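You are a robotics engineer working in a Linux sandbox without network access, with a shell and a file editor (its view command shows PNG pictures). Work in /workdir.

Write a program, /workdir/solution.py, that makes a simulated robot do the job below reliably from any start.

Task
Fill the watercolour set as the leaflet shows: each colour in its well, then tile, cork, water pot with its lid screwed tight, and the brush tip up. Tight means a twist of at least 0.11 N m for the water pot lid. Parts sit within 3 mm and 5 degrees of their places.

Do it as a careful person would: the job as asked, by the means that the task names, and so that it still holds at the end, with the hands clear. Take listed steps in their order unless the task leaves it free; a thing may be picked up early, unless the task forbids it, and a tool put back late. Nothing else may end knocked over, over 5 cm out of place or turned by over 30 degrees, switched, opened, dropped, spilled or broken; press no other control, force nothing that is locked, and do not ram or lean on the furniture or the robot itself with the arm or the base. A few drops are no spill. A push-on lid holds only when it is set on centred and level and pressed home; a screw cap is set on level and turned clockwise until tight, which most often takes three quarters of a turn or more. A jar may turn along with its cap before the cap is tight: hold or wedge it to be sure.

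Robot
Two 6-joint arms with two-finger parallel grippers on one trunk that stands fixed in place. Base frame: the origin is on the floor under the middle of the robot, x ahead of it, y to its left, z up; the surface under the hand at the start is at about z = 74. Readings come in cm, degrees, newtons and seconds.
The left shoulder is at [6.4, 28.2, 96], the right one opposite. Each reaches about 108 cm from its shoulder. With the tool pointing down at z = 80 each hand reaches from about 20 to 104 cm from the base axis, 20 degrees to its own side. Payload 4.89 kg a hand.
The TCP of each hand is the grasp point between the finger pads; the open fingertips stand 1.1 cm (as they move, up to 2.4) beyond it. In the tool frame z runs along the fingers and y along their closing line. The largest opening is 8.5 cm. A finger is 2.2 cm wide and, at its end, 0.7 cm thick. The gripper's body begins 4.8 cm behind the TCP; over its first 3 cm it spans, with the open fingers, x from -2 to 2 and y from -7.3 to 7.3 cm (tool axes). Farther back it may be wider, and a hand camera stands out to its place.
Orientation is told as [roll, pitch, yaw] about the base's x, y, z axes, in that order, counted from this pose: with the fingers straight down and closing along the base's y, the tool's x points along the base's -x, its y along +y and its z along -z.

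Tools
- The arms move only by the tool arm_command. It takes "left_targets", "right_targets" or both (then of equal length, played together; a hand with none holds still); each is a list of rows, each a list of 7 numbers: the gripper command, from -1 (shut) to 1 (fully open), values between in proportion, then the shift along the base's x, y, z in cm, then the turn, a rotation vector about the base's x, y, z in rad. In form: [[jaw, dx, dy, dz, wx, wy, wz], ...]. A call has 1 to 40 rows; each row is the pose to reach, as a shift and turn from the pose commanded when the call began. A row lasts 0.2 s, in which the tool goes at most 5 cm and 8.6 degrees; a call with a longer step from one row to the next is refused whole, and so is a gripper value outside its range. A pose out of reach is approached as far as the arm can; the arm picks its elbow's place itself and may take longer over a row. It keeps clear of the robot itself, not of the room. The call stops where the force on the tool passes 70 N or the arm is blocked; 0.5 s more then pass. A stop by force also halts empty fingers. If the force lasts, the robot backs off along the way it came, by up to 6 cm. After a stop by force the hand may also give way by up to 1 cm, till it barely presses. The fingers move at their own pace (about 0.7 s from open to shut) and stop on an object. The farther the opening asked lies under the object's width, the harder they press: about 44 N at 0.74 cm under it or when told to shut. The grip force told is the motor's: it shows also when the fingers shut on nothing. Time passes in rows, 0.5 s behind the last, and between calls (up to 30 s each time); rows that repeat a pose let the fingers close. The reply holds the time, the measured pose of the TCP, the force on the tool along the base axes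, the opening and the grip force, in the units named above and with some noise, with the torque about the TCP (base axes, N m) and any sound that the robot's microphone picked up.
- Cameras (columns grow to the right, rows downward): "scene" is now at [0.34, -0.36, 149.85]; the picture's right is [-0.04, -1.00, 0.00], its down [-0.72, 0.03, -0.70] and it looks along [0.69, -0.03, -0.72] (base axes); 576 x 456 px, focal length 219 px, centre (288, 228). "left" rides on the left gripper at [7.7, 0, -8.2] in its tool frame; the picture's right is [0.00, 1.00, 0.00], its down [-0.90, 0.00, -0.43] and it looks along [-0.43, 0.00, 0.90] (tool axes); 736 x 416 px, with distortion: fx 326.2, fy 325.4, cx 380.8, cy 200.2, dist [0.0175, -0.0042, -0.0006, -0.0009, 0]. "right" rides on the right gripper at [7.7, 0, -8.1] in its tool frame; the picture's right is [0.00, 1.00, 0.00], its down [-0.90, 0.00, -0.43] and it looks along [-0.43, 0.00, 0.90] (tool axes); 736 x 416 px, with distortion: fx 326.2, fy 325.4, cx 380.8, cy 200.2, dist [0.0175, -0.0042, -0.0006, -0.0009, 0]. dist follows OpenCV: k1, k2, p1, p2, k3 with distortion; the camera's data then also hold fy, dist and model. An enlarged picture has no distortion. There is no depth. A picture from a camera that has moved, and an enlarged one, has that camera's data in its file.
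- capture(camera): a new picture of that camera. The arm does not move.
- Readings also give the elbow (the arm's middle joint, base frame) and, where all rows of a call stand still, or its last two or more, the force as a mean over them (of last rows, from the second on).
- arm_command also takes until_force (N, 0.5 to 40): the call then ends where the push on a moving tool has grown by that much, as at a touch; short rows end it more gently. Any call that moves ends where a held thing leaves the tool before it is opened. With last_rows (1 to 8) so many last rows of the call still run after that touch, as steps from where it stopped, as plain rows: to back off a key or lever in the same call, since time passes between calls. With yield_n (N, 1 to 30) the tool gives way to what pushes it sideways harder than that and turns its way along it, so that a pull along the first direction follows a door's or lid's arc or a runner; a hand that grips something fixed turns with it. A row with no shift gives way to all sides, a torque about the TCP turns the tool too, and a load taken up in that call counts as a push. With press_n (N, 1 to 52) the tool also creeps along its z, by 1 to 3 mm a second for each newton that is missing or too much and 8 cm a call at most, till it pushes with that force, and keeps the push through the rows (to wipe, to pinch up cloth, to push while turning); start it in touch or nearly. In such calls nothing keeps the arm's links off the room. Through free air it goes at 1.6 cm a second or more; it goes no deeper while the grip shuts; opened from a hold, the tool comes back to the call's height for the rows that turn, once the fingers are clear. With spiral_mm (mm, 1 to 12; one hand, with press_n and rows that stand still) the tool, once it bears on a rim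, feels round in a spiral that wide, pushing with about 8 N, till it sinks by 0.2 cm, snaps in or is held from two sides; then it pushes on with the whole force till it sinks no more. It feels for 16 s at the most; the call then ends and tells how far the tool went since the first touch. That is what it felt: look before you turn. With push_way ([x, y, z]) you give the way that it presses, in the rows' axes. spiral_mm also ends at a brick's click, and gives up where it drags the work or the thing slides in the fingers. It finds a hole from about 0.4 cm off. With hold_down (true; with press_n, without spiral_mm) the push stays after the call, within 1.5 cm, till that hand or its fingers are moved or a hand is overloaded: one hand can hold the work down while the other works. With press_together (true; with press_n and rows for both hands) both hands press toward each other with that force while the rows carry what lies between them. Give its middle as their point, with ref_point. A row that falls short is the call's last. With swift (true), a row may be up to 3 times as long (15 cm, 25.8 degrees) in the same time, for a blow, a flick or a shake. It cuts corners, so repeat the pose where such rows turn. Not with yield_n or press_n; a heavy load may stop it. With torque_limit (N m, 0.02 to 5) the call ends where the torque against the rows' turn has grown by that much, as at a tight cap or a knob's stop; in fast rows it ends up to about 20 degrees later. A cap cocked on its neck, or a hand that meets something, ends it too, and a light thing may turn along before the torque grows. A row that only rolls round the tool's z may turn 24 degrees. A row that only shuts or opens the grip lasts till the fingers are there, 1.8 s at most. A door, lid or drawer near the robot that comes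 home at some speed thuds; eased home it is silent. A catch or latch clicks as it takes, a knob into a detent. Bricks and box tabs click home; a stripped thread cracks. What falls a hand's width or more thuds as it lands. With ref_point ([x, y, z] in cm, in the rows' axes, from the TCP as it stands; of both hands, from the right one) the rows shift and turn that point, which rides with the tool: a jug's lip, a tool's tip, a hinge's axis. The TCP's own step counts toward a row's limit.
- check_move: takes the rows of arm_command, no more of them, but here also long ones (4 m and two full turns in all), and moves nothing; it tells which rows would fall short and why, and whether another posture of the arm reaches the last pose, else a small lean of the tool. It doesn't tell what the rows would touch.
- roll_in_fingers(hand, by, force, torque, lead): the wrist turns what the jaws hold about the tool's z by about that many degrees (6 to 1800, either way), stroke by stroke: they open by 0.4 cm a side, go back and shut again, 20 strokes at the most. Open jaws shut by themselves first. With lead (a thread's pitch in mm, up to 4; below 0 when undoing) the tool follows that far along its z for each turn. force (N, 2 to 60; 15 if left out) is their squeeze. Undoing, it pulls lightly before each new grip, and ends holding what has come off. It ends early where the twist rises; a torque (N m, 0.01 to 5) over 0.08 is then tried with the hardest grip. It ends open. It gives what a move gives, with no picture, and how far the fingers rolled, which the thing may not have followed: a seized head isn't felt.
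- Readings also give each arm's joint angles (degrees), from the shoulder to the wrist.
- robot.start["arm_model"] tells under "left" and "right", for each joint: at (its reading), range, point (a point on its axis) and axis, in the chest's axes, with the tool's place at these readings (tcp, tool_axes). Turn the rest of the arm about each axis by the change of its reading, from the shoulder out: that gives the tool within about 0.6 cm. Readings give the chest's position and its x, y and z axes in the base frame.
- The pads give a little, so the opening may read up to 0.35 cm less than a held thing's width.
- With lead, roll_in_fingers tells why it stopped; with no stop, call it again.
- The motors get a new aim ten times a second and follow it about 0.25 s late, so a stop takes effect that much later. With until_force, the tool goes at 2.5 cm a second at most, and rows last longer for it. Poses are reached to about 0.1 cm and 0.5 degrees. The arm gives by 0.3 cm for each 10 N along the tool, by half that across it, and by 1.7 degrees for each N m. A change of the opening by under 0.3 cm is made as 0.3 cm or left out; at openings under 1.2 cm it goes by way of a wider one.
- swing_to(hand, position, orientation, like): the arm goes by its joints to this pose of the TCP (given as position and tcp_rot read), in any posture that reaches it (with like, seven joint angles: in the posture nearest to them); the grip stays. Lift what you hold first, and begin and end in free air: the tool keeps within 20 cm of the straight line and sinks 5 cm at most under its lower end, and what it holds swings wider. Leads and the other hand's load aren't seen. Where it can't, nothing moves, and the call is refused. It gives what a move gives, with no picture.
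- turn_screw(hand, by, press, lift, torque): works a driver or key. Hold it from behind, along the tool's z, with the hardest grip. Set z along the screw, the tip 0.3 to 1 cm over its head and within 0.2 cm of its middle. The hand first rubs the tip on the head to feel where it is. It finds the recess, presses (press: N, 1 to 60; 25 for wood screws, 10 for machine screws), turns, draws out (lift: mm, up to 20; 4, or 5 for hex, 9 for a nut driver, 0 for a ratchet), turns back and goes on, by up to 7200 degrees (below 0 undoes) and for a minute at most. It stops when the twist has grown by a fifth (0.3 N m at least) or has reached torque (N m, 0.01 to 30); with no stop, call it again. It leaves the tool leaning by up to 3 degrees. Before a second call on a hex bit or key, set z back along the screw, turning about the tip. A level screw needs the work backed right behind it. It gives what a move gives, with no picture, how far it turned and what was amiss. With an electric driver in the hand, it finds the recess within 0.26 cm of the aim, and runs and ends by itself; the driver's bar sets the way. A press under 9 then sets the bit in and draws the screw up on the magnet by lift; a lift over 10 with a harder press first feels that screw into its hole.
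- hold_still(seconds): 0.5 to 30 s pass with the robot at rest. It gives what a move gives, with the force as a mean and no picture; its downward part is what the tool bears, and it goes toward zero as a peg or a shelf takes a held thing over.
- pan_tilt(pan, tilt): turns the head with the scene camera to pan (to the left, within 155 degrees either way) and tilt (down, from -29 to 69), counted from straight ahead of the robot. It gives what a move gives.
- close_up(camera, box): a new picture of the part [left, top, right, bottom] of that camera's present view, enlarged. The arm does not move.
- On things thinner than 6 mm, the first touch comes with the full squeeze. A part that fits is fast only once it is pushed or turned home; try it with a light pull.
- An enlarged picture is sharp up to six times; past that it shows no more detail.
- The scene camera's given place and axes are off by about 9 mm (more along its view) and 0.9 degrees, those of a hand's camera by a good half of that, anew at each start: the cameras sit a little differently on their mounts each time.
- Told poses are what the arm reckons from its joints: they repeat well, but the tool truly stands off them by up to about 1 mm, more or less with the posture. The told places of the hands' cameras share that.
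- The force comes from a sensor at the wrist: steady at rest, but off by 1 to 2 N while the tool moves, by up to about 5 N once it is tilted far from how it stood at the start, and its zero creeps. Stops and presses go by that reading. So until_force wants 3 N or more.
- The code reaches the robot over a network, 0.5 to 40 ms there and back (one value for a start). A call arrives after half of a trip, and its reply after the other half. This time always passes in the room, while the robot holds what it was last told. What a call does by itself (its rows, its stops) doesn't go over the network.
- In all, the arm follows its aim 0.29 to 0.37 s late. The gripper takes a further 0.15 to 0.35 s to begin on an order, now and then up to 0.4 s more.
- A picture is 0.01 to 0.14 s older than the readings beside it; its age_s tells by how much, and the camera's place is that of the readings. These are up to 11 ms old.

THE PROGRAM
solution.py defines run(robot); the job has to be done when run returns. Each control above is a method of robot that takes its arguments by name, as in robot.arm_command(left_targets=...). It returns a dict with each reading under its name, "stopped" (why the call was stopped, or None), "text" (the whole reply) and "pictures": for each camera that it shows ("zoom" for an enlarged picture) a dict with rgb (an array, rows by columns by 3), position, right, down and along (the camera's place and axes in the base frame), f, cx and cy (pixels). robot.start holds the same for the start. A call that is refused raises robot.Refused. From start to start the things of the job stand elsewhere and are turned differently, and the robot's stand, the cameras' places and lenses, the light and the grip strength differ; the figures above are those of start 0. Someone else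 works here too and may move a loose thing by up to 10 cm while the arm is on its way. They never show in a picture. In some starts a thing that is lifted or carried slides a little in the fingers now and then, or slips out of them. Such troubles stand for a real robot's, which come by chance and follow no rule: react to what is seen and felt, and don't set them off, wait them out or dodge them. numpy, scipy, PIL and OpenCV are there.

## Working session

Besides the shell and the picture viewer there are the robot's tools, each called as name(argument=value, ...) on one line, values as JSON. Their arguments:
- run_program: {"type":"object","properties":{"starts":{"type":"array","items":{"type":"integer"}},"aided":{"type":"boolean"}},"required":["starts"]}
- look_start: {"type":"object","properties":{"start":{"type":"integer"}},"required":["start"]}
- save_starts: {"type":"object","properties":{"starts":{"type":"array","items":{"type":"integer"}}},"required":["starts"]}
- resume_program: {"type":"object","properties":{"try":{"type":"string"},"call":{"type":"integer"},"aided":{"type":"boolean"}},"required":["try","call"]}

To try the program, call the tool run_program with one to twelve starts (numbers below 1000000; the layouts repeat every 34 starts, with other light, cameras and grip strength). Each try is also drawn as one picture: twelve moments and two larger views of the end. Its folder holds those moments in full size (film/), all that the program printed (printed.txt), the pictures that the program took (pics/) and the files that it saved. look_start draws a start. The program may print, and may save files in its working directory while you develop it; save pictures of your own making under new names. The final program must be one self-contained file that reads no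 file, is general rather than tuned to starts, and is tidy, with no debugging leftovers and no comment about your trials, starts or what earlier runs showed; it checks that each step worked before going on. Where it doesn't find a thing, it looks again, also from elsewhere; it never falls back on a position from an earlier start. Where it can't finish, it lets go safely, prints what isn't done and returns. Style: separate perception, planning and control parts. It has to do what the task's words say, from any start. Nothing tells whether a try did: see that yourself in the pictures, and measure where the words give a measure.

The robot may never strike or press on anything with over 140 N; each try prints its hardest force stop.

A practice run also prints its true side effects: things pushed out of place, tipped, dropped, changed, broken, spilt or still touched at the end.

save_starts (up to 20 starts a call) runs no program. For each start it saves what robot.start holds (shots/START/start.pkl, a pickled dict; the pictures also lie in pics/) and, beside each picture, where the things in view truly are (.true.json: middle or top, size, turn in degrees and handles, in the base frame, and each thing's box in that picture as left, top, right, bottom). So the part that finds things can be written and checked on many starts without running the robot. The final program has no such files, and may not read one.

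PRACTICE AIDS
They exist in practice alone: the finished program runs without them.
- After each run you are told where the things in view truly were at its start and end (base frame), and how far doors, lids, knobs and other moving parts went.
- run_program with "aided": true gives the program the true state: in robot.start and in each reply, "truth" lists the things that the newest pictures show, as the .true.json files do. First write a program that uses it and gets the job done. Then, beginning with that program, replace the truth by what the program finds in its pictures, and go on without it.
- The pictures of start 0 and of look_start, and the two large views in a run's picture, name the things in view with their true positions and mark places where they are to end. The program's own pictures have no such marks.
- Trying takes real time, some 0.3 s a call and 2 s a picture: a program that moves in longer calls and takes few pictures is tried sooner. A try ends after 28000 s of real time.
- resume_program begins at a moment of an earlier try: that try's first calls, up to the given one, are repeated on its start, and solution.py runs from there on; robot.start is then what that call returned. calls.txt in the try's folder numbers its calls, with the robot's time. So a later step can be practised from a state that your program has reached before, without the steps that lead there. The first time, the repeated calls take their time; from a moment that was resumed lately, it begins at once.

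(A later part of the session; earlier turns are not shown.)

```bash
cd /workdir && cat src/a_head.py src/b_geometry.py src/c_shapes.py
```

```text
"""Fills the watercolour set as its leaflet shows.

Perception fits edge models of the parts to pictures: the head camera finds them, the hand cameras
measure them. Planning picks an arm and a grip for each part, with a stop on the table where a part has to be
turned over or handed to the other arm. Control carries the part to its well, lines it up by sight, lowers it
by touch and checks that it sits.
"""

import functools
import itertools

import cv2
import numpy as np
from scipy.optimize import least_squares, linear_sum_assignment
from scipy.spatial.transform import Rotation

# --------------------------------------------------------------------------------------
# The job. The holder's frame has x toward its back row and y to the left; lengths are in cm.
# --------------------------------------------------------------------------------------

PAN_ROWS = {6.4: ("yellow", "orange", "red", "pink", "purple", "blue"),
            0.8: ("teal", "green", "brown", "beige", "grey", "black")}
PLACES = {colour: (x, 11.0 - 4.4 * column) for x, row in PAN_ROWS.items() for column, colour in enumerate(row)}
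PLACES.update(tile=(-5.6, 8.2), cork=(-5.6, -0.2), pot=(-5.6, -6.6), brush=(-5.6, -12.2))
STEPS = ("red", "orange", "yellow", "blue", "purple", "pink", "brown", "green", "teal", "black", "grey", "beige",
         "tile", "cork", "pot", "lid", "brush")

# Each paint as it shows beside the white of its pan.
PAINTS = {"yellow": (1.05, 0.88, 0.22), "orange": (1.02, 0.56, 0.20), "red": (0.82, 0.16, 0.18),
          "pink": (1.02, 0.55, 0.73), "purple": (0.46, 0.22, 0.63), "blue": (0.18, 0.29, 0.73),
          "teal": (0.14, 0.62, 0.66), "green": (0.30, 0.65, 0.22), "brown": (0.50, 0.28, 0.19),
          "beige": (0.92, 0.78, 0.55), "grey": (0.57, 0.58, 0.63), "black": (0.16, 0.16, 0.17)}

TABLE_HEIGHT = 74.0
BOARD_SIZE = (31.0, 80.0, 0.9)
HOLDER_SIZE = (19.0, 29.0, 2.2)
WELL_DEPTH = 0.7
HOLE_DEPTH = 1.7
LID_TWIST = 0.11
ATTEMPTS = 12

# --------------------------------------------------------------------------------------
# Geometry. Poses are 4 x 4 matrices; lengths are in cm.
# --------------------------------------------------------------------------------------

X, Y, Z = np.eye(3)
TOOL_DOWN = np.diag([-1.0, 1.0, -1.0])


def unit(vector):
    vector = np.asarray(vector, float)
    return vector / np.maximum(np.linalg.norm(vector, axis=-1, keepdims=True), 1e-12)


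def turn(axis, degrees):
    return Rotation.from_rotvec(unit(axis) * np.radians(degrees)).as_matrix()


def rotvec(rotation):
    return Rotation.from_matrix(rotation).as_rotvec()


def pose_of(position=(0, 0, 0), rotation=None):
    pose = np.eye(4)
    pose[:3, 3] = position
    if rotation is not None:
        pose[:3, :3] = rotation
    return pose


def inverse(pose):
    back = pose[:3, :3].T
    return pose_of(-back @ pose[:3, 3], back)


def carry(pose, points):
    """Points of the pose's frame, expressed in the frame around it."""
    return np.asarray(points, float) @ pose[:3, :3].T + pose[:3, 3]


def shifted(pose, shift):
    return pose_of(pose[:3, 3] + shift, pose[:3, :3])


def nudged(pose, step):
    """The pose after a shift (step[:3]) and a turn about its own origin (step[3:])."""
    return pose_of(pose[:3, 3] + step[:3], Rotation.from_rotvec(step[3:]).as_matrix() @ pose[:3, :3])


def step_between(start, end):
    """The step that nudges the pose `start` into the pose `end`."""
    return np.r_[end[:3, 3] - start[:3, 3], rotvec(end[:3, :3] @ start[:3, :3].T)]


def gap_between(start, end):
    """Distance (cm) and angle (degrees) between two poses."""
    step = step_between(start, end)
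    return np.linalg.norm(step[:3]), np.degrees(np.linalg.norm(step[3:]))


def angle_between(first, second):
    return np.degrees(np.arccos(np.clip(unit(first) @ unit(second), -1, 1)))


def align(source, target):
    """The smallest rotation that takes one direction into another."""
    axis = np.cross(source, target)
    if np.linalg.norm(axis) < 1e-9:
        axis = np.cross(source, X if abs(unit(source)[0]) < 0.9 else Y)
    return turn(axis, angle_between(source, target))


def heading(pose):
    return np.degrees(np.arctan2(pose[1, 0], pose[0, 0]))


def levelled(pose):
    return pose_of(pose[:3, 3], turn(Z, heading(pose)))


class Box:
    """A solid block: its pose and its half sizes."""

    def __init__(self, pose, half):
        self.pose, self.half = pose, np.asarray(half, float)

    @classmethod
    def between(cls, low, high):
        low, high = np.minimum(low, high), np.maximum(low, high)
        return cls(pose_of((low + high) / 2), (high - low) / 2)

    def moved(self, pose):
        return Box(pose @ self.pose, self.half)

    def grown(self, margin):
        return Box(self.pose, self.half + margin)

    def local(self, points):
        return (points - self.pose[:3, 3]) @ self.pose[:3, :3]

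    def corners(self):
        return carry(self.pose, np.array(list(itertools.product((-1, 1), repeat=3))) * self.half)

    def distance(self, points):
        """Signed distance of points from the surface."""
        excess = np.abs(self.local(points)) - self.half
        return np.linalg.norm(np.maximum(excess, 0), axis=-1) + np.minimum(excess.max(axis=-1), 0)

    def hides(self, eye, points):
        """Which of the points lie behind the block as seen from the eye."""
        start = self.local(eye)
        way = self.local(points) - start
        way[np.abs(way) < 1e-9] = 1e-9
        first, second = (-self.half - start) / way, (self.half - start) / way
        enter, leave = np.minimum(first, second).max(axis=1), np.maximum(first, second).min(axis=1)
        return (enter < leave) & (enter < 0.999) & (leave > 0)

# --------------------------------------------------------------------------------------
# Perception: shapes, and the edges that they show to a camera
# --------------------------------------------------------------------------------------

class Edges:
    """Points on edges, each with the edge's direction and, if known, the way to its brighter side."""

    def __init__(self, points, tangents, bright):
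        self.points, self.tangents, self.bright = points, tangents, bright

    @classmethod
    def line(cls, start, end, spacing, bright=(0, 0, 0), trim=0.12):
        start, end = np.asarray(start, float), np.asarray(end, float)
        length = np.linalg.norm(end - start)
        count = max(1, int(round((length - 2 * trim) / spacing)))
        along = trim + (np.arange(count) + 0.5) / count * (length - 2 * trim)
        way = (end - start) / length
        return cls(start + along[:, None] * way, np.tile(way, (count, 1)), np.tile(bright, (count, 1)).astype(float))

    @classmethod
    def rectangle(cls, centre, size, spacing, outside=0):
        """A level rectangle; `outside` is 1 if it is brighter outside and -1 if inside."""
        sides = []
        for axis, sign in itertools.product((0, 1), (-1, 1)):
            out, way = np.eye(3)[axis] * sign, np.eye(3)[1 - axis] * size[1 - axis] / 2
            middle = centre + out * size[axis] / 2
            sides.append(cls.line(middle - way, middle + way, spacing, out * outside))
        return cls.join(sides)

    @classmethod
    def circle(cls, centre, radius, spacing, outside=0):
        angles = np.linspace(0, 2 * np.pi, max(12, int(2 * np.pi * radius / spacing)), endpoint=False)
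        out = np.column_stack([np.cos(angles), np.sin(angles), 0 * angles])
        return cls(centre + radius * out, np.cross(Z, out), out * outside)

    @classmethod
    def join(cls, many):
        many = [cls(*np.zeros((3, 0, 3)))] + list(many)
        return cls(*(np.vstack([getattr(edges, name) for edges in many]) for name in ("points", "tangents", "bright")))

    def only(self, keep):
        return Edges(self.points[keep], self.tangents[keep], self.bright[keep])

    def moved(self, pose):
        rotation = pose[:3, :3].T
        return Edges(carry(pose, self.points), self.tangents @ rotation, self.bright @ rotation)

    def past(self, eye, boxes):
        """The edges that none of the boxes hides."""
        keep = np.ones(len(self.points), bool)
        for box in boxes:
            keep &= ~box.hides(eye, self.points)
        return self.only(keep)


class Face:
    """A flat patch of a shape that shows in one even colour: its frame (z outward) and its size."""

    def __init__(self, centre, normal, first_axis, size, oval=False):
        self.frame = pose_of(centre, np.column_stack([first_axis, np.cross(normal, first_axis), normal]))
        self.size, self.oval = np.array(size, float), oval

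    def spots(self):
        """Points well inside the patch."""
        grid = np.array(list(itertools.product((-0.3, -0.15, 0, 0.15, 0.3), repeat=2))) * self.size
        return carry(self.frame, np.column_stack([grid, np.zeros(len(grid))]))


def bevelled(corner, normals, bevel, eye):
    """The shift from the sharp edge between two faces to the line that shows when that edge is bevelled."""
    facing = normals @ (eye - corner)
    if facing.min() > 0:
        return -bevel * normals.mean(axis=0)
    return -bevel * normals[facing.argmax() if facing.sum() > 0 else facing.argmin()]


class Block:
    """A box-shaped part with its origin in the middle of its bevelled foot."""

    folds = 2

    def __init__(self, size, bevel, bright_top=False):
        self.size = np.array(size, float)
        self.body = Box(pose_of(Z * size[2] / 2), self.size / 2)
        self.boxes = [self.body]
        self.height = size[2]
        middle = Z * size[2] / 2
        self.faces = [Face(2 * middle, Z, X, size[:2]), Face(middle + X * size[0] / 2, X, Y, size[1:]),
                      Face(middle + Y * size[1] / 2, Y, X, size[::2])]
        self.lines = []
        for first, second in ((0, 1), (0, 2), (1, 2)):
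            way = np.eye(3)[3 - first - second] * self.body.half
            for signs in itertools.product((-1, 1), repeat=2):
                normals = np.eye(3)[[first, second]] * np.array(signs)[:, None]
                centre = middle + normals.sum(axis=0) * self.body.half
                bright = -normals[0] * (bright_top and normals[1, 2] > 0)
                line = Edges.line(centre - way, centre + way, 0.3, bright)
                self.lines.append((centre, normals, bevel if normals[1, 2] < 0 else 0.02, line))

    def edges(self, eye):
        steep = unit(eye - Z * self.size[2])[2] > 0.6
        return Edges.join(
            Edges(line.points + bevelled(centre, normals, bevel, eye), line.tangents, steep * line.bright)
            for centre, normals, bevel, line in self.lines if (normals @ unit(eye - centre)).max() > 0.1)


class Pan(Block):
    """A white box with a slightly raised cake of paint."""

    def __init__(self, size, bevel, cake):
        super().__init__(size, bevel, bright_top=True)
        self.height = size[2] + cake[2]
        self.cake = Box(pose_of(Z * (size[2] + cake[2] / 2)), np.array(cake) / 2)
        self.boxes = [Box(pose_of(Z * self.height / 2), (size[0] / 2, size[1] / 2, self.height / 2))]
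        self.faces = [Face(Z * self.height, Z, X, cake[:2]), Face(0 * Z, -Z, X, size[:2])] + self.faces[1:]
        self.rim = Edges.rectangle(Z * size[2], (self.size[:2] + cake[:2]) / 2, 0.2)
        self.cake_sides = []
        for axis, sign in itertools.product((0, 1), (-1, 1)):
            out, way = np.eye(3)[axis] * sign, np.eye(3)[1 - axis] * cake[1 - axis] / 2
            foot = out * cake[axis] / 2 + Z * size[2]
            self.cake_sides.append((out, foot, Edges.line(foot - way, foot + way, 0.25, trim=0.2)))

    def edges(self, eye):
        shown = [super().edges(eye).past(eye, [self.cake])]
        rise = Z * (self.height - self.size[2])
        for out, foot, line in self.cake_sides if eye[2] > self.height else ():
            sight = unit(eye - foot)
            outward = out - sight * (sight @ out)
            lift = rise + bevelled(foot + rise, np.array([out, Z]), 0.05, eye) if sight @ out < 0 else 0
            shown.append(Edges(line.points + lift, line.tangents, line.bright + outward))
        return Edges.join(shown)


class Round:
    """A part turned about its z axis. `profile` lists (z, radius); `seams` are the entries where its shade changes."""

    folds = 24

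    def __init__(self, profile, seams):
        self.profile, self.seams = np.array(profile, float), seams
        self.height, width = self.profile[-1, 0], 2 * self.profile[:, 1].max()
        self.size = np.array([width, width, self.height])
        self.body = Box(pose_of(Z * self.height / 2), self.size / 2)
        self.rings = [Edges.circle(Z * z, radius, min(0.25, radius / 4)) for z, radius in self.profile]
        self.boxes = [Box(pose_of(Z * (z0 + z1) / 2, turn(Z, angle)), (0.97 * radius, 0.42 * radius, (z1 - z0) / 2))
                      for (z0, r0), (z1, r1) in zip(self.profile, self.profile[1:])
                      for radius in [max(r0, r1)] for angle in (0, 45, 90, 135)]
        self.faces = [Face(Z * self.height, Z, X, (width, width), oval=True)]
        rises = np.diff(self.profile, axis=0)
        self.normals = np.vstack([(0, -1), unit(rises * (1, -1)), (0, 1)])

    def edges(self, eye):
        shown = []
        for index, ring in enumerate(self.rings):
            sight = unit(eye - ring.points)
            outward = (sight * np.cross(ring.tangents, Z)).sum(axis=1)
            below, above = self.normals[index:index + 2] @ np.array([outward, sight[:, 2]])
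            shown.append(ring.only((np.maximum(below, above) > 0.12) & ((below * above < 0) | (index in self.seams))))
        azimuth, away = np.arctan2(eye[1], eye[0]), np.hypot(eye[0], eye[1])
        for (z0, r0), (z1, r1) in zip(self.profile, self.profile[1:]):
            cosine = (r0 + (r1 - r0) * (eye[2] - z0) / (z1 - z0)) / max(away, 1e-6)
            if abs(cosine) < 0.8:
                for angle in azimuth + np.array([-1, 1]) * np.arccos(cosine):
                    out = np.array([np.cos(angle), np.sin(angle), 0.0])
                    shown.append(Edges.line(r0 * out + z0 * Z, r1 * out + z1 * Z, 0.25))
        return Edges.join(shown)


class Pot(Block):
    """A square block with a round, open neck."""

    folds = 4

    def __init__(self, size, bevel, height, neck_radius, mouth_radius):
        super().__init__(size, bevel)
        self.neck = Round([(size[2], neck_radius), (height, neck_radius)], seams=[1])
        self.mouth = Edges.circle(Z * height, mouth_radius, 0.25, outside=1)
        self.boxes = [self.body] + self.neck.boxes
        self.height = height
        self.faces = [self.faces[1], Face(Z * height, Z, X, (2 * mouth_radius,) * 2, oval=True)]

    def edges(self, eye):
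        body = super().edges(eye).past(eye, self.neck.boxes)
        neck = self.neck.edges(eye)
        neck = neck.only(neck.points[:, 2] > self.size[2] + 0.05).past(eye, [self.body.grown(-0.05)])
        return Edges.join([body, neck] + ([self.mouth] if unit(eye - Z * self.height)[2] > 0.2 else []))


class Slab:
    """A flat thing with its origin in the middle of its top, marks on it, and parts that ride on it."""

    def __init__(self, size, marks=(), riders=()):
        self.size = size
        self.body = Box(pose_of(-Z * size[2] / 2), np.array(size) / 2)
        self.marks, self.riders = list(marks), list(riders)
        self.own = Edges.join([Edges.rectangle(np.zeros(3), size, 0.7)] + self.marks)

    def bearing(self, riders):
        return Slab(self.size, self.marks, riders)

    def edges(self, eye):
        covers = [[box.moved(pose) for box in shape.boxes] for shape, pose in self.riders]
        shown = [self.own.past(eye, [box.grown(0.25) for boxes in covers for box in boxes])]
        for shape, pose in self.riders:
            edges = shape.edges(carry(inverse(pose), eye)).moved(pose)
            shown.append(edges.only(edges.points[:, 2] > 0.5))
        return Edges.join(shown)


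PAN = Pan((4.0, 2.6, 1.4), 0.1, cake=(3.72, 2.32, 0.14))
TILE = Block((5.0, 8.6, 1.6), 0.1)
CORK = Block((5.0, 3.6, 2.2), 0.18)
POT = Pot((4.6, 4.6, 3.0), 0.14, height=4.1, neck_radius=1.8, mouth_radius=1.54)
LID = Round([(0.05, 2.14), (1.38, 2.14)], seams=[0, 1])
BRUSH = Round([(0, 0.48), (0.15, 0.635), (6.96, 0.635), (7.65, 0.49), (9.45, 0.4), (10.17, 0.45), (11.75, 0.06)],
              seams=[0, 3, 4])
KINDS = (PAN, TILE, CORK, POT, LID, BRUSH)
SHAPES = {**dict.fromkeys(PAINTS, PAN), "tile": TILE, "cork": CORK, "pot": POT, "lid": LID, "brush": BRUSH}

BOARD = Slab(BOARD_SIZE)
HOLDER = Slab(HOLDER_SIZE,
              [Edges.circle(np.r_[place, 0], 0.69, 0.15, outside=1) if name == "brush" else
               Edges.rectangle(np.r_[place, 0], SHAPES[name].size[:2] + 0.16, 0.4, outside=1)
               for name, place in PLACES.items()])


def likenesses(shape, pose):
    """All poses in which the shape looks and fits the same."""
    return [pose @ pose_of(rotation=turn(Z, 360 * fold / shape.folds)) for fold in range(shape.folds)]


def nearest_likeness(shape, pose, other):
    """The likeness of a pose that is turned least from another pose."""
    if isinstance(shape, Round):
        return pose_of(pose[:3, 3], align(other[:3, 2], pose[:3, 2]) @ other[:3, :3])
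    return min(likenesses(shape, pose), key=lambda like: gap_between(like, other)[1])


def middle_of(shape, pose):
    return carry(pose, shape.body.pose[:3, 3])


def sag_of(shape, rotation):
    """How far a shape's lowest point lies under its middle."""
    if isinstance(shape, Round):
        return abs(rotation[2, 2]) * shape.body.half[2] + np.hypot(*rotation[2, :2]) * shape.body.half[0]
    return np.abs(rotation[2]) @ shape.body.half
```

```bash
cd /workdir && cat src/d1_fit.py src/d3_world.py src/g_rig.py
```

```text
# --------------------------------------------------------------------------------------
# Perception: pictures, and fitting a shape's pose to the edges in them
# --------------------------------------------------------------------------------------

class View:
    """A picture with its camera. `mount` corrects the camera's told pose; `screens` hide what is behind them."""

    def __init__(self, picture, camera, mount, screens=()):
        self.camera, self.screens = camera, list(screens)
        self.focal, self.centre = picture["f"], np.array([picture["cx"], picture["cy"]], float)
        image = np.ascontiguousarray(picture["rgb"])
        if "dist" in picture:
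            def matrix(fy):
                return np.array([[self.focal, 0, self.centre[0]], [0, fy, self.centre[1]], [0, 0, 1]])
            image = cv2.undistort(image, matrix(picture["fy"]), np.array(picture["dist"], float), None, matrix(self.focal))
        self.centre -= 0.5
        self.image = image.astype(np.float32) / 255
        self.size = np.array(image.shape[1::-1])
        self.told = told_pose(picture)
        self.pose = self.told @ mount
        self.blurs = {}

    @property
    def eye(self):
        return self.pose[:3, 3]

    def local(self, points):
        return (np.asarray(points, float) - self.eye) @ self.pose[:3, :3]

    def project(self, points):
        local = self.local(points)
        return self.focal * local[..., :2] / np.maximum(local[..., 2:], 1e-3) + self.centre

    def rays(self, pixels):
        flat = (np.asarray(pixels, float) - self.centre) / self.focal
        return unit(np.concatenate([flat, np.ones_like(flat[..., :1])], axis=-1) @ self.pose[:3, :3].T)

    def at_height(self, pixels, height):
        rays = self.rays(pixels)
        return self.eye + rays * (height - self.eye[2]) / np.minimum(rays[..., 2:], -1e-3)

    def scale(self, point):
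        """Pixels per cm at a point."""
        return self.focal / max(self.local(point)[2], 1e-3)

    def inside(self, points, margin=3):
        pixels = self.project(points)
        return np.all((pixels >= margin) & (pixels <= self.size - 1 - margin), axis=-1)

    def blurred(self, sigma):
        if sigma not in self.blurs:
            self.blurs[sigma] = cv2.GaussianBlur(self.image, (0, 0), sigma)
        return self.blurs[sigma]

    def sample(self, pixels, sigma=0.6):
        flat = np.asarray(pixels, np.float32).reshape(len(pixels), -1, 2)
        values = cv2.remap(self.blurred(sigma), flat, None, cv2.INTER_LINEAR, borderMode=cv2.BORDER_REPLICATE)
        return values.reshape(np.shape(pixels)[:-1] + (3,))

    def edges_of(self, shape, pose, screens=()):
        """The edges of a shape at a pose that this picture can show."""
        edges = shape.edges(carry(inverse(pose), self.eye)).moved(pose)
        return edges.only(self.inside(edges.points)).past(self.eye, self.screens + list(screens))


def told_pose(picture):
    axes = np.column_stack([picture["right"], picture["down"], picture["along"]])
    return pose_of(picture["position"], Rotation.from_matrix(axes).as_matrix())


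class Matches:
    """For each edge point, the likeliest edge of the picture within `reach` pixels across it."""

    def __init__(self, view, edges, reach):
        self.view, self.points = view, edges.points
        pixels = view.project(edges.points)
        along = view.project(edges.points + 0.1 * edges.tangents) - pixels
        self.normals = unit(along[:, ::-1] * (1, -1))
        polarity = np.sign(((view.project(edges.points + 0.1 * edges.bright) - pixels) * self.normals).sum(axis=1))
        stride = 1 if reach < 8 else 2 if reach < 20 else 4
        count = int(np.ceil(reach / stride)) + 2
        offsets = np.arange(-count, count + 1) * stride
        taps = np.linspace(-1, 1, 5)[:, None, None] * along
        grid = pixels[:, None, None] + offsets[:, None, None] * self.normals[:, None, None] + taps.swapaxes(0, 1)[:, None]
        profile = view.sample(grid, 0.6 * stride).mean(axis=2)
        slope = profile[:, 2:] - profile[:, :-2]
        strength = np.linalg.norm(slope, axis=2)
        strength *= slope.sum(axis=2) * polarity[:, None] > -0.4 * strength
        before, peak, after = strength[:, :-2], strength[:, 1:-1], strength[:, 2:]
        contrast = peak / (0.15 + profile[:, 2:-2].mean(axis=2))
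        offsets = offsets[2:-2] + stride * np.clip(0.5 * (after - before) / np.maximum(2 * peak - before - after, 1e-9), -1, 1)
        merit = contrast / (contrast + 0.12) * np.exp(-(offsets / reach) ** 2) * (peak >= before) * (peak > after)
        best = np.arange(len(pixels)), merit.argmax(axis=1)
        self.offsets = offsets[best]
        self.weights = np.clip((contrast[best] - 0.02) / 0.08, 0, 1) * (merit[best] > 0)
        self.targets = (pixels * self.normals).sum(axis=1) + self.offsets

    def linearised(self, points, origin):
        """Pixel errors of the (moved) points, and how they change with a step of the pose."""
        view = self.view
        local = view.local(points)
        errors = self.targets - (view.project(points) * self.normals).sum(axis=1)
        slant = -(self.normals * local[:, :2]).sum(axis=1) / local[:, 2]
        gradient = (np.column_stack([self.normals, slant]) * view.focal / local[:, 2:]) @ view.pose[:3, :3].T
        return errors, np.hstack([gradient, np.cross(points - origin, gradient)])


class Fit:
    """A fitted pose, the share of the shape's edges that the pictures bear out, and how sure the pose is."""

    def __init__(self, pose, support=0.0, information=None, supports=()):
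        self.pose, self.support, self.information, self.supports = pose, support, information, list(supports)


def leeway(shift, tilt, spin=None, rise=None, frame=np.eye(3)):
    """Information matrix of a prior belief in a pose, from its spreads (cm, degrees) along a frame's axes."""
    spreads = np.r_[shift, shift, shift if rise is None else rise, np.radians([tilt, tilt, tilt if spin is None else spin])]
    both = np.kron(np.eye(2), frame)
    return both @ np.diag(spreads ** -2.0) @ both.T


def fit_pose(shape, guess, views, reach=0.5, prior=leeway(2.0, 30.0), screens=()):
    """Refines a pose that is within about `reach` cm, so that the shape's edges lie on those in the views."""
    pose, information = guess, prior
    for stage in (1.0, 0.7, 0.45, 0.25, 0.12, 0.0):
        matches = []
        for view in views:
            edges = view.edges_of(shape, pose, screens)
            if len(edges.points) >= 8:
                pixels = max(2.0, stage * reach * view.scale(edges.points.mean(axis=0)))
                matches.append((Matches(view, edges, pixels), pixels))
        if not matches:
            return Fit(guess)
        back = inverse(pose)
        for tolerance in (0.7, 0.4, 0.3):
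            information, pull = prior.copy(), prior @ step_between(pose, guess)
            for match, pixels in matches:
                errors, jacobian = match.linearised(carry(pose @ back, match.points), pose[:3, 3])
                weights = match.weights / (1 + (errors / (tolerance * pixels)) ** 2) ** 2 / (0.5 * pixels) ** 2
                information += jacobian.T @ (jacobian * weights[:, None])
                pull += jacobian.T @ (weights * errors)
            pose = nudged(pose, np.linalg.solve(information, pull))
    found = [edge_support(view, shape, pose, screens) for view in views]
    supports = [share for share, count in found if count >= 8]
    return Fit(pose, float(np.mean(supports)) if supports else 0.0, information, supports)


def fit_in_hand(shape, tool, in_hand, pads, view, screens):
    """The pose of a held part. It is taken to sit as before, unless it has plainly slid or pitched between the pads."""
    pivot = tool @ pose_of(pads)

    def fitted(x, z, pitch, reach, spreads):
        guess = pivot @ pose_of((x, 0, z), turn(Y, pitch)) @ inverse(pivot) @ tool @ in_hand
        change = np.kron(np.eye(2), tool[:3, :3].T)
        change[:3, 3:] = tool[:3, :3].T @ np.cross(np.eye(3), (pivot - guess)[:3, 3]).T
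        change /= np.r_[spreads[0], 0.06, spreads[1], np.radians([0.5, spreads[2], 0.5])][:, None]
        return fit_pose(shape, guess, [view], reach, change.T @ change, screens)

    steady = fitted(0, 0, 0, 0.13, (0.1, 0.03, 0.4))
    if steady.support > 0.85:
        return steady
    slides = [(0, 0)] + [turn(Z, angle + 120 * length)[:2, 0] * length for length in (0.25, 0.5) for angle in range(0, 360, 60)]
    others = [(0.0, fitted(x, z, 0, 0.2, (0.25, 0.25, 4.0))) for x, z in slides]
    if max(steady.support, *(fit.support for _, fit in others)) < 0.62:
        others += [(0.1, fitted(x, z, pitch, 0.35, (0.4, 0.4, 8.0)))
                   for x, z, pitch in itertools.product((0, -0.7, 0.7), (0, 0.7), (0, -12, 12, -25, 25))]
    outline = view.edges_of(shape, steady.pose, screens).points

    def merit(option):
        penalty, fit = option
        motion = nearest_likeness(shape, fit.pose, steady.pose) @ inverse(steady.pose)
        pixels = np.abs(view.project(carry(motion, outline)) - view.project(outline)).max(initial=0)
        return fit.support - penalty - (0.12 if pixels > 4 else 0.25)

    best = max(others, key=merit)
    return best[1] if merit(best) > steady.support else steady


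def edge_support(view, shape, pose, screens=()):
    """The share of a shape's edge points that lie on an edge of the picture, and their number."""
    edges = view.edges_of(shape, pose, screens)
    if len(edges.points) == 0:
        return 0.0, 0
    tolerance = max(1.0, 0.04 * view.scale(edges.points.mean(axis=0)))
    match = Matches(view, edges, 1.5 * tolerance)
    return float(np.mean(match.weights * (np.abs(match.offsets) < tolerance))), len(edges.points)

# --------------------------------------------------------------------------------------
# What is known about the workplace
# --------------------------------------------------------------------------------------

class Thing:
    """A part: its shape and pose, the name of its place once it sits there, and what has been learnt of it."""

    def __init__(self, shape, pose, support):
        self.shape, self.pose, self.support = shape, pose, support
        self.seated_as = None
        self.paint_notes = []
        self.doubts = 0

    def boxes(self):
        return [box.moved(self.pose) for box in self.shape.boxes]

    def note_paint(self, view, close):
        colour = paint_of(view, self.pose) if self.shape is PAN else None
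        if colour is not None:
            self.paint_notes.append(np.minimum(paint_misfits(colour, 0.12 if close else 0.15), 40))

    def misfit(self, name):
        """How badly the named paint explains what was seen."""
        if name not in PAINTS:
            return 0.0
        return np.mean(self.paint_notes, axis=0)[list(PAINTS).index(name)] if self.paint_notes else 10.0

    def distrust(self):
        """How likely it is that a mere pattern of edges was taken for a part."""
        toppled = self.shape is not BRUSH and self.pose[2, 2] < 0.75
        return 5 * self.doubts + 30 * max(0, 0.9 - self.support) + 3 * toppled


class Workplace:
    """The board with the furniture around it, the holder and the parts; also the sightings and grips that failed."""

    def __init__(self, board, holder):
        self.board, self.holder = board, holder
        self.things, self.clutter = [], []
        self.refuted, self.shunned = [], []

    @property
    def table_height(self):
        return self.board[2, 3] - BOARD_SIZE[2]

    def leaflet(self):
        """The leaflet leans back behind the board's far edge."""
        foot = self.board @ pose_of((17.1, 0, -0.35), turn(Y, 30))
        return Box.between((0, -21, -1), (6, 21, 30)).moved(foot)

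    def furniture(self):
        drop = -BOARD_SIZE[2]
        table, wall = Box.between((-60, -90, drop - 20), (60, 90, drop)), Box.between((33, -90, drop), (60, 90, 90))
        brush_rest = [Box.between((10.7, y - 0.42, 0), (12.9, y + 0.42, 1.1)) for y in (-1.5, 4.6)]
        return [box.moved(self.board) for box in [table, wall, BOARD.body] + brush_rest] + [self.leaflet()] + self.clutter

    def obstacles(self, without=None):
        boxes = [box for thing in self.things if thing is not without for box in thing.boxes()]
        return self.furniture() + [HOLDER.body.moved(self.holder)] + boxes

    def ground(self, point):
        """The height of the surface under a point, or None where no part can lie."""
        x, y, _ = carry(inverse(self.board), point)
        if not (-42 < x < 27 and abs(y) < 58) or (x > 17.5 and abs(y) < 21):
            return None
        for slab, pose in ((HOLDER, self.holder), (BOARD, self.board)):
            if np.all(np.abs(carry(inverse(pose), point)[:2]) < slab.body.half[:2]):
                return pose[2, 3]
        return self.table_height

    def screens_around(self, thing):
        """Boxes of what stands near a thing and may hide it."""
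        middle = middle_of(thing.shape, thing.pose)
        near = [other for other in self.things
                if other is not thing and 1.5 < np.linalg.norm(middle_of(other.shape, other.pose) - middle) < 14]
        return [box.grown(0.1) for other in near for box in other.boxes()] + [HOLDER.body.moved(self.holder)]

    def seated(self, name):
        return next((thing for thing in self.things if thing.seated_as == name), None)

    def wanted(self, shape):
        """The names of the parts of a shape that aren't in their places yet."""
        return [name for name in STEPS if SHAPES[name] is shape and not self.seated(name)]

    def naming(self):
        """The loose thing that is likeliest to be each wanted part. The paints are shared out all at once."""
        found = {}
        for shape in KINDS:
            names = self.wanted(shape)
            things = [thing for thing in self.things if thing.shape is shape and not thing.seated_as]
            costs = np.reshape([thing.misfit(name) + thing.distrust() for thing in things for name in names],
                               (len(things), len(names)))
            found.update((names[column], things[row]) for row, column in zip(*linear_sum_assignment(costs)))
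        return found

    def knows(self, name):
        """Whether a part has been seen somewhere beyond much doubt."""
        thing = self.naming().get(name)
        return self.seated(name) is not None or (thing is not None and thing.doubts < 2)

    def add(self, things):
        """Takes in newly seen things, but keeps no more than the set has parts."""
        for thing in things:
            thing.doubts = sum(other.shape is thing.shape and overlap(thing, other) for other in self.refuted)
            if not any(overlap(thing, other) and (other.seated_as or other.shape is thing.shape) for other in self.things):
                self.things.append(thing)
        likeliest = list(self.naming().values())
        self.things = [thing for thing in self.things if thing.seated_as or thing in likeliest]

    def refute(self, thing):
        """Forgets a thing that a close look didn't bear out, and remembers where that was."""
        self.things.remove(thing)
        self.refuted.append(thing)

    def seat(self, name):
        """The pose in which a part is to end."""
        if name == "lid":
            foot = self.seated("pot").pose if self.seated("pot") else self.seat("pot")
            return pose_of(carry(foot, Z * POT.size[2]), self.holder[:3, :3])
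        return self.holder @ pose_of(np.r_[PLACES[name], -depth_of(name)])

    def sits(self, thing, name):
        seat = self.seat(name)
        distance, angle = gap_between(nearest_likeness(thing.shape, thing.pose, seat), seat)
        return distance < 0.25 and angle < 4.0

    def filled_holder(self):
        back = inverse(self.holder)
        return HOLDER.bearing([(thing.shape, back @ thing.pose) for thing in self.things if thing.seated_as])

    def move_holder(self, pose):
        level = levelled(pose)
        for thing in self.things:
            if thing.seated_as:
                thing.pose = level @ inverse(self.holder) @ thing.pose
        self.holder = level


def depth_of(name):
    """How far a part goes down into its place, or the lid over the neck."""
    return {"brush": HOLE_DEPTH, "lid": POT.height - POT.size[2]}.get(name, WELL_DEPTH)

# --------------------------------------------------------------------------------------
# Control: the robot's arms and cameras
# --------------------------------------------------------------------------------------

SIDES = ("right", "left")


class Setback(Exception):
    """A step didn't work as planned; the robot has to look again."""


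class Rig:
    """The robot: its latest readings, its calibrated cameras and its moves."""

    def __init__(self, robot):
        self.robot, self.readings = robot, robot.start
        pictures = robot.start["pictures"]
        self.lenses = dict(pictures)
        self.linkages = {side: Linkage(robot.start, side) for side in SIDES}
        self.cameras = {side: inverse(self.tool(side)) @ told_pose(pictures[side]) for side in SIDES}
        self.mounts = {camera: np.eye(4) for camera in pictures}
        self.openings = {side: MAX_OPENING for side in SIDES}
        self.held_width = dict.fromkeys(SIDES)
        self.aims = {side: self.tool(side) for side in SIDES}

    def tool(self, side):
        rotation = Rotation.from_euler("xyz", self.readings[side + "_tcp_rot"], degrees=True).as_matrix()
        return pose_of(self.readings[side + "_position"], rotation @ TOOL_DOWN)

    def opening(self, side):
        return self.readings[side + "_grip_width"]

    def force(self, side):
        return np.array(self.readings[side + "_contact_force"])

    def call(self, control, **arguments):
        """Runs a control that gives readings, and tells why it stopped early, if it did."""
        try:
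            self.readings = getattr(self.robot, control)(**arguments)
        except self.robot.Refused as refusal:
            raise Setback(f"the robot refused {control}: {refusal}") from refusal
        return self.readings["stopped"]

    def twist(self, side):
        """The torque with which the work resists a clockwise turn."""
        return self.readings[side + "_moment"][2]

    def follow(self, side, poses, **options):
        """Moves the tool through poses, a row for each; tells why it stopped early, if it did.

        Rows count from the pose last commanded, which isn't told: `aims` follows it, drawn toward the readings.
        """
        jaw = 2 * self.openings[side] / MAX_OPENING - 1
        while poses:
            origin, count = self.aims[side], 1
            while count < min(len(poses), 40) and gap_between(origin, poses[count])[1] < 160:
                count += 1
            rows = [[jaw] + step_between(origin, pose).tolist() for pose in poses[:count]]
            stopped = self.call("arm_command", **{side + "_targets": rows}, **options)
            self.aims[side], poses = poses[count - 1], poses[count:]
            if stopped or "press_n" in options:
                self.aims[side] = self.tool(side)
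                return stopped
        error = step_between(self.aims[side], self.tool(side))
        self.aims[side] = nudged(self.aims[side], error * (0.3 if np.linalg.norm(error[:3]) < 0.12 else 1.0))
        return None

    def move(self, side, corners, opening=None, stride=4.5, settle=2, **options):
        """Moves the tool through corner poses, in rows no longer than a stride."""
        if opening is not None:
            self.openings[side] = float(np.clip(opening, 0, MAX_OPENING))
        poses, last = [], self.aims[side]
        for corner in corners:
            if max(gap_between(last, corner)) > 1e-3:
                poses += poses[-1:] + self.linkages[side].steps(last, corner, stride)
                last = corner
        return self.follow(side, poses + [last] * settle, **options)

    def lift(self, side, height):
        return self.move(side, [shifted(self.aims[side], height * Z)], stride=0.75)

    def draw_back(self, side, length):
        return self.move(side, [self.aims[side] @ pose_of(-Z * length)], stride=1.2)

    def set_jaws(self, side, opening):
        self.move(side, [], opening, settle=3)

    def screens(self):
        """Boxes around the fingers of both hands."""
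        boxes = []
        for side in SIDES:
            width = self.held_width[side]
            screens = finger_screens(self.opening(side), 0.15) if width is None else finger_screens(width, -0.06)
            boxes += [box.moved(self.tool(side)) for box in screens]
        return boxes

    def view(self, picture, camera):
        return View(picture, camera, self.mounts[camera], self.screens())

    def tool_in(self, view):
        """The tool's pose at the moment of a hand camera's picture."""
        return view.told @ inverse(self.cameras[view.camera])

    def look(self, camera):
        picture = self.robot.capture(camera=camera)["pictures"][camera]
        self.lenses[camera] = picture
        return self.view(picture, camera)

    def frame_of(self, camera, points):
        """The box, in a camera's plain picture, around some points."""
        lens = self.lenses[camera]
        pose = told_pose(lens) if camera == "scene" else self.tool(camera) @ self.cameras[camera]
        local = carry(inverse(pose @ self.mounts[camera]), points)
        pixels = lens["f"] * local[:, :2] / np.maximum(local[:, 2:], 1.0) + (lens["cx"], lens["cy"])
        return pixels.min(axis=0), pixels.max(axis=0)

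    def enlarged(self, camera, centre, zoom):
        size = np.array(self.lenses[camera]["rgb"].shape[1::-1])
        half = np.floor(size / zoom / 2)
        centre = np.round(np.clip(centre, half, size - half))
        box = [int(value) for value in np.r_[centre - half, centre + half]]
        return self.robot.close_up(camera=camera, box=box)["pictures"]["zoom"]

    def look_at(self, camera, box, most=4.0):
        """An enlarged picture that shows a whole box."""
        low, high = self.frame_of(camera, box.corners())
        zoom = np.clip((self.lenses[camera]["rgb"].shape[1::-1] / (high - low)).min(), 1.1, most)
        return self.view(self.enlarged(camera, (low + high) / 2, zoom), camera)

    def panorama(self, corners, focal):
        """One sharp picture of an area, pieced together from enlarged pictures of the head camera."""
        self.look("scene")
        lens = self.lenses["scene"]
        size = np.array(lens["rgb"].shape[1::-1])
        zoom = min(6.0, focal / lens["f"])
        low, high = (np.clip(corner, 0, size) for corner in self.frame_of("scene", corners))
        piece = size / zoom
        counts = np.maximum(np.ceil((high - low) / (piece - 4)), 1).astype(int)
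        centres = [np.linspace(low[axis] + piece[axis] / 2 - 1, high[axis] - piece[axis] / 2 + 1, counts[axis]) for axis in (0, 1)]
        whole = dict(lens, f=lens["f"] * zoom, cx=(lens["cx"] - low[0]) * zoom, cy=(lens["cy"] - low[1]) * zoom)
        whole["rgb"] = np.zeros(tuple(((high - low) * zoom).astype(int)[::-1]) + (3,), np.uint8)
        for centre in itertools.product(*centres):
            part = self.enlarged("scene", np.array(centre), zoom)
            scale = whole["f"] / part["f"]
            shift = [whole[key] - 0.5 - scale * (part[key] - 0.5) for key in ("cx", "cy")]
            matrix = np.column_stack([scale * np.eye(2), shift])
            warped = cv2.warpAffine(part["rgb"], matrix, whole["rgb"].shape[1::-1], flags=cv2.INTER_CUBIC, borderMode=cv2.BORDER_REPLICATE)
            covered = cv2.warpAffine(np.ones(part["rgb"].shape[:2], np.uint8), matrix, whole["rgb"].shape[1::-1], flags=cv2.INTER_NEAREST)
            whole["rgb"][covered > 0] = warped[covered > 0]
        return self.view(whole, "scene")

    def face(self, point):
        """Turns the head toward a point."""
        way = point - told_pose(self.lenses["scene"])[:3, 3]
        pan, tilt = np.degrees([np.arctan2(way[1], way[0]), np.arctan2(-way[2], np.hypot(*way[:2]))])
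        self.call("pan_tilt", pan=float(pan), tilt=float(tilt))
```

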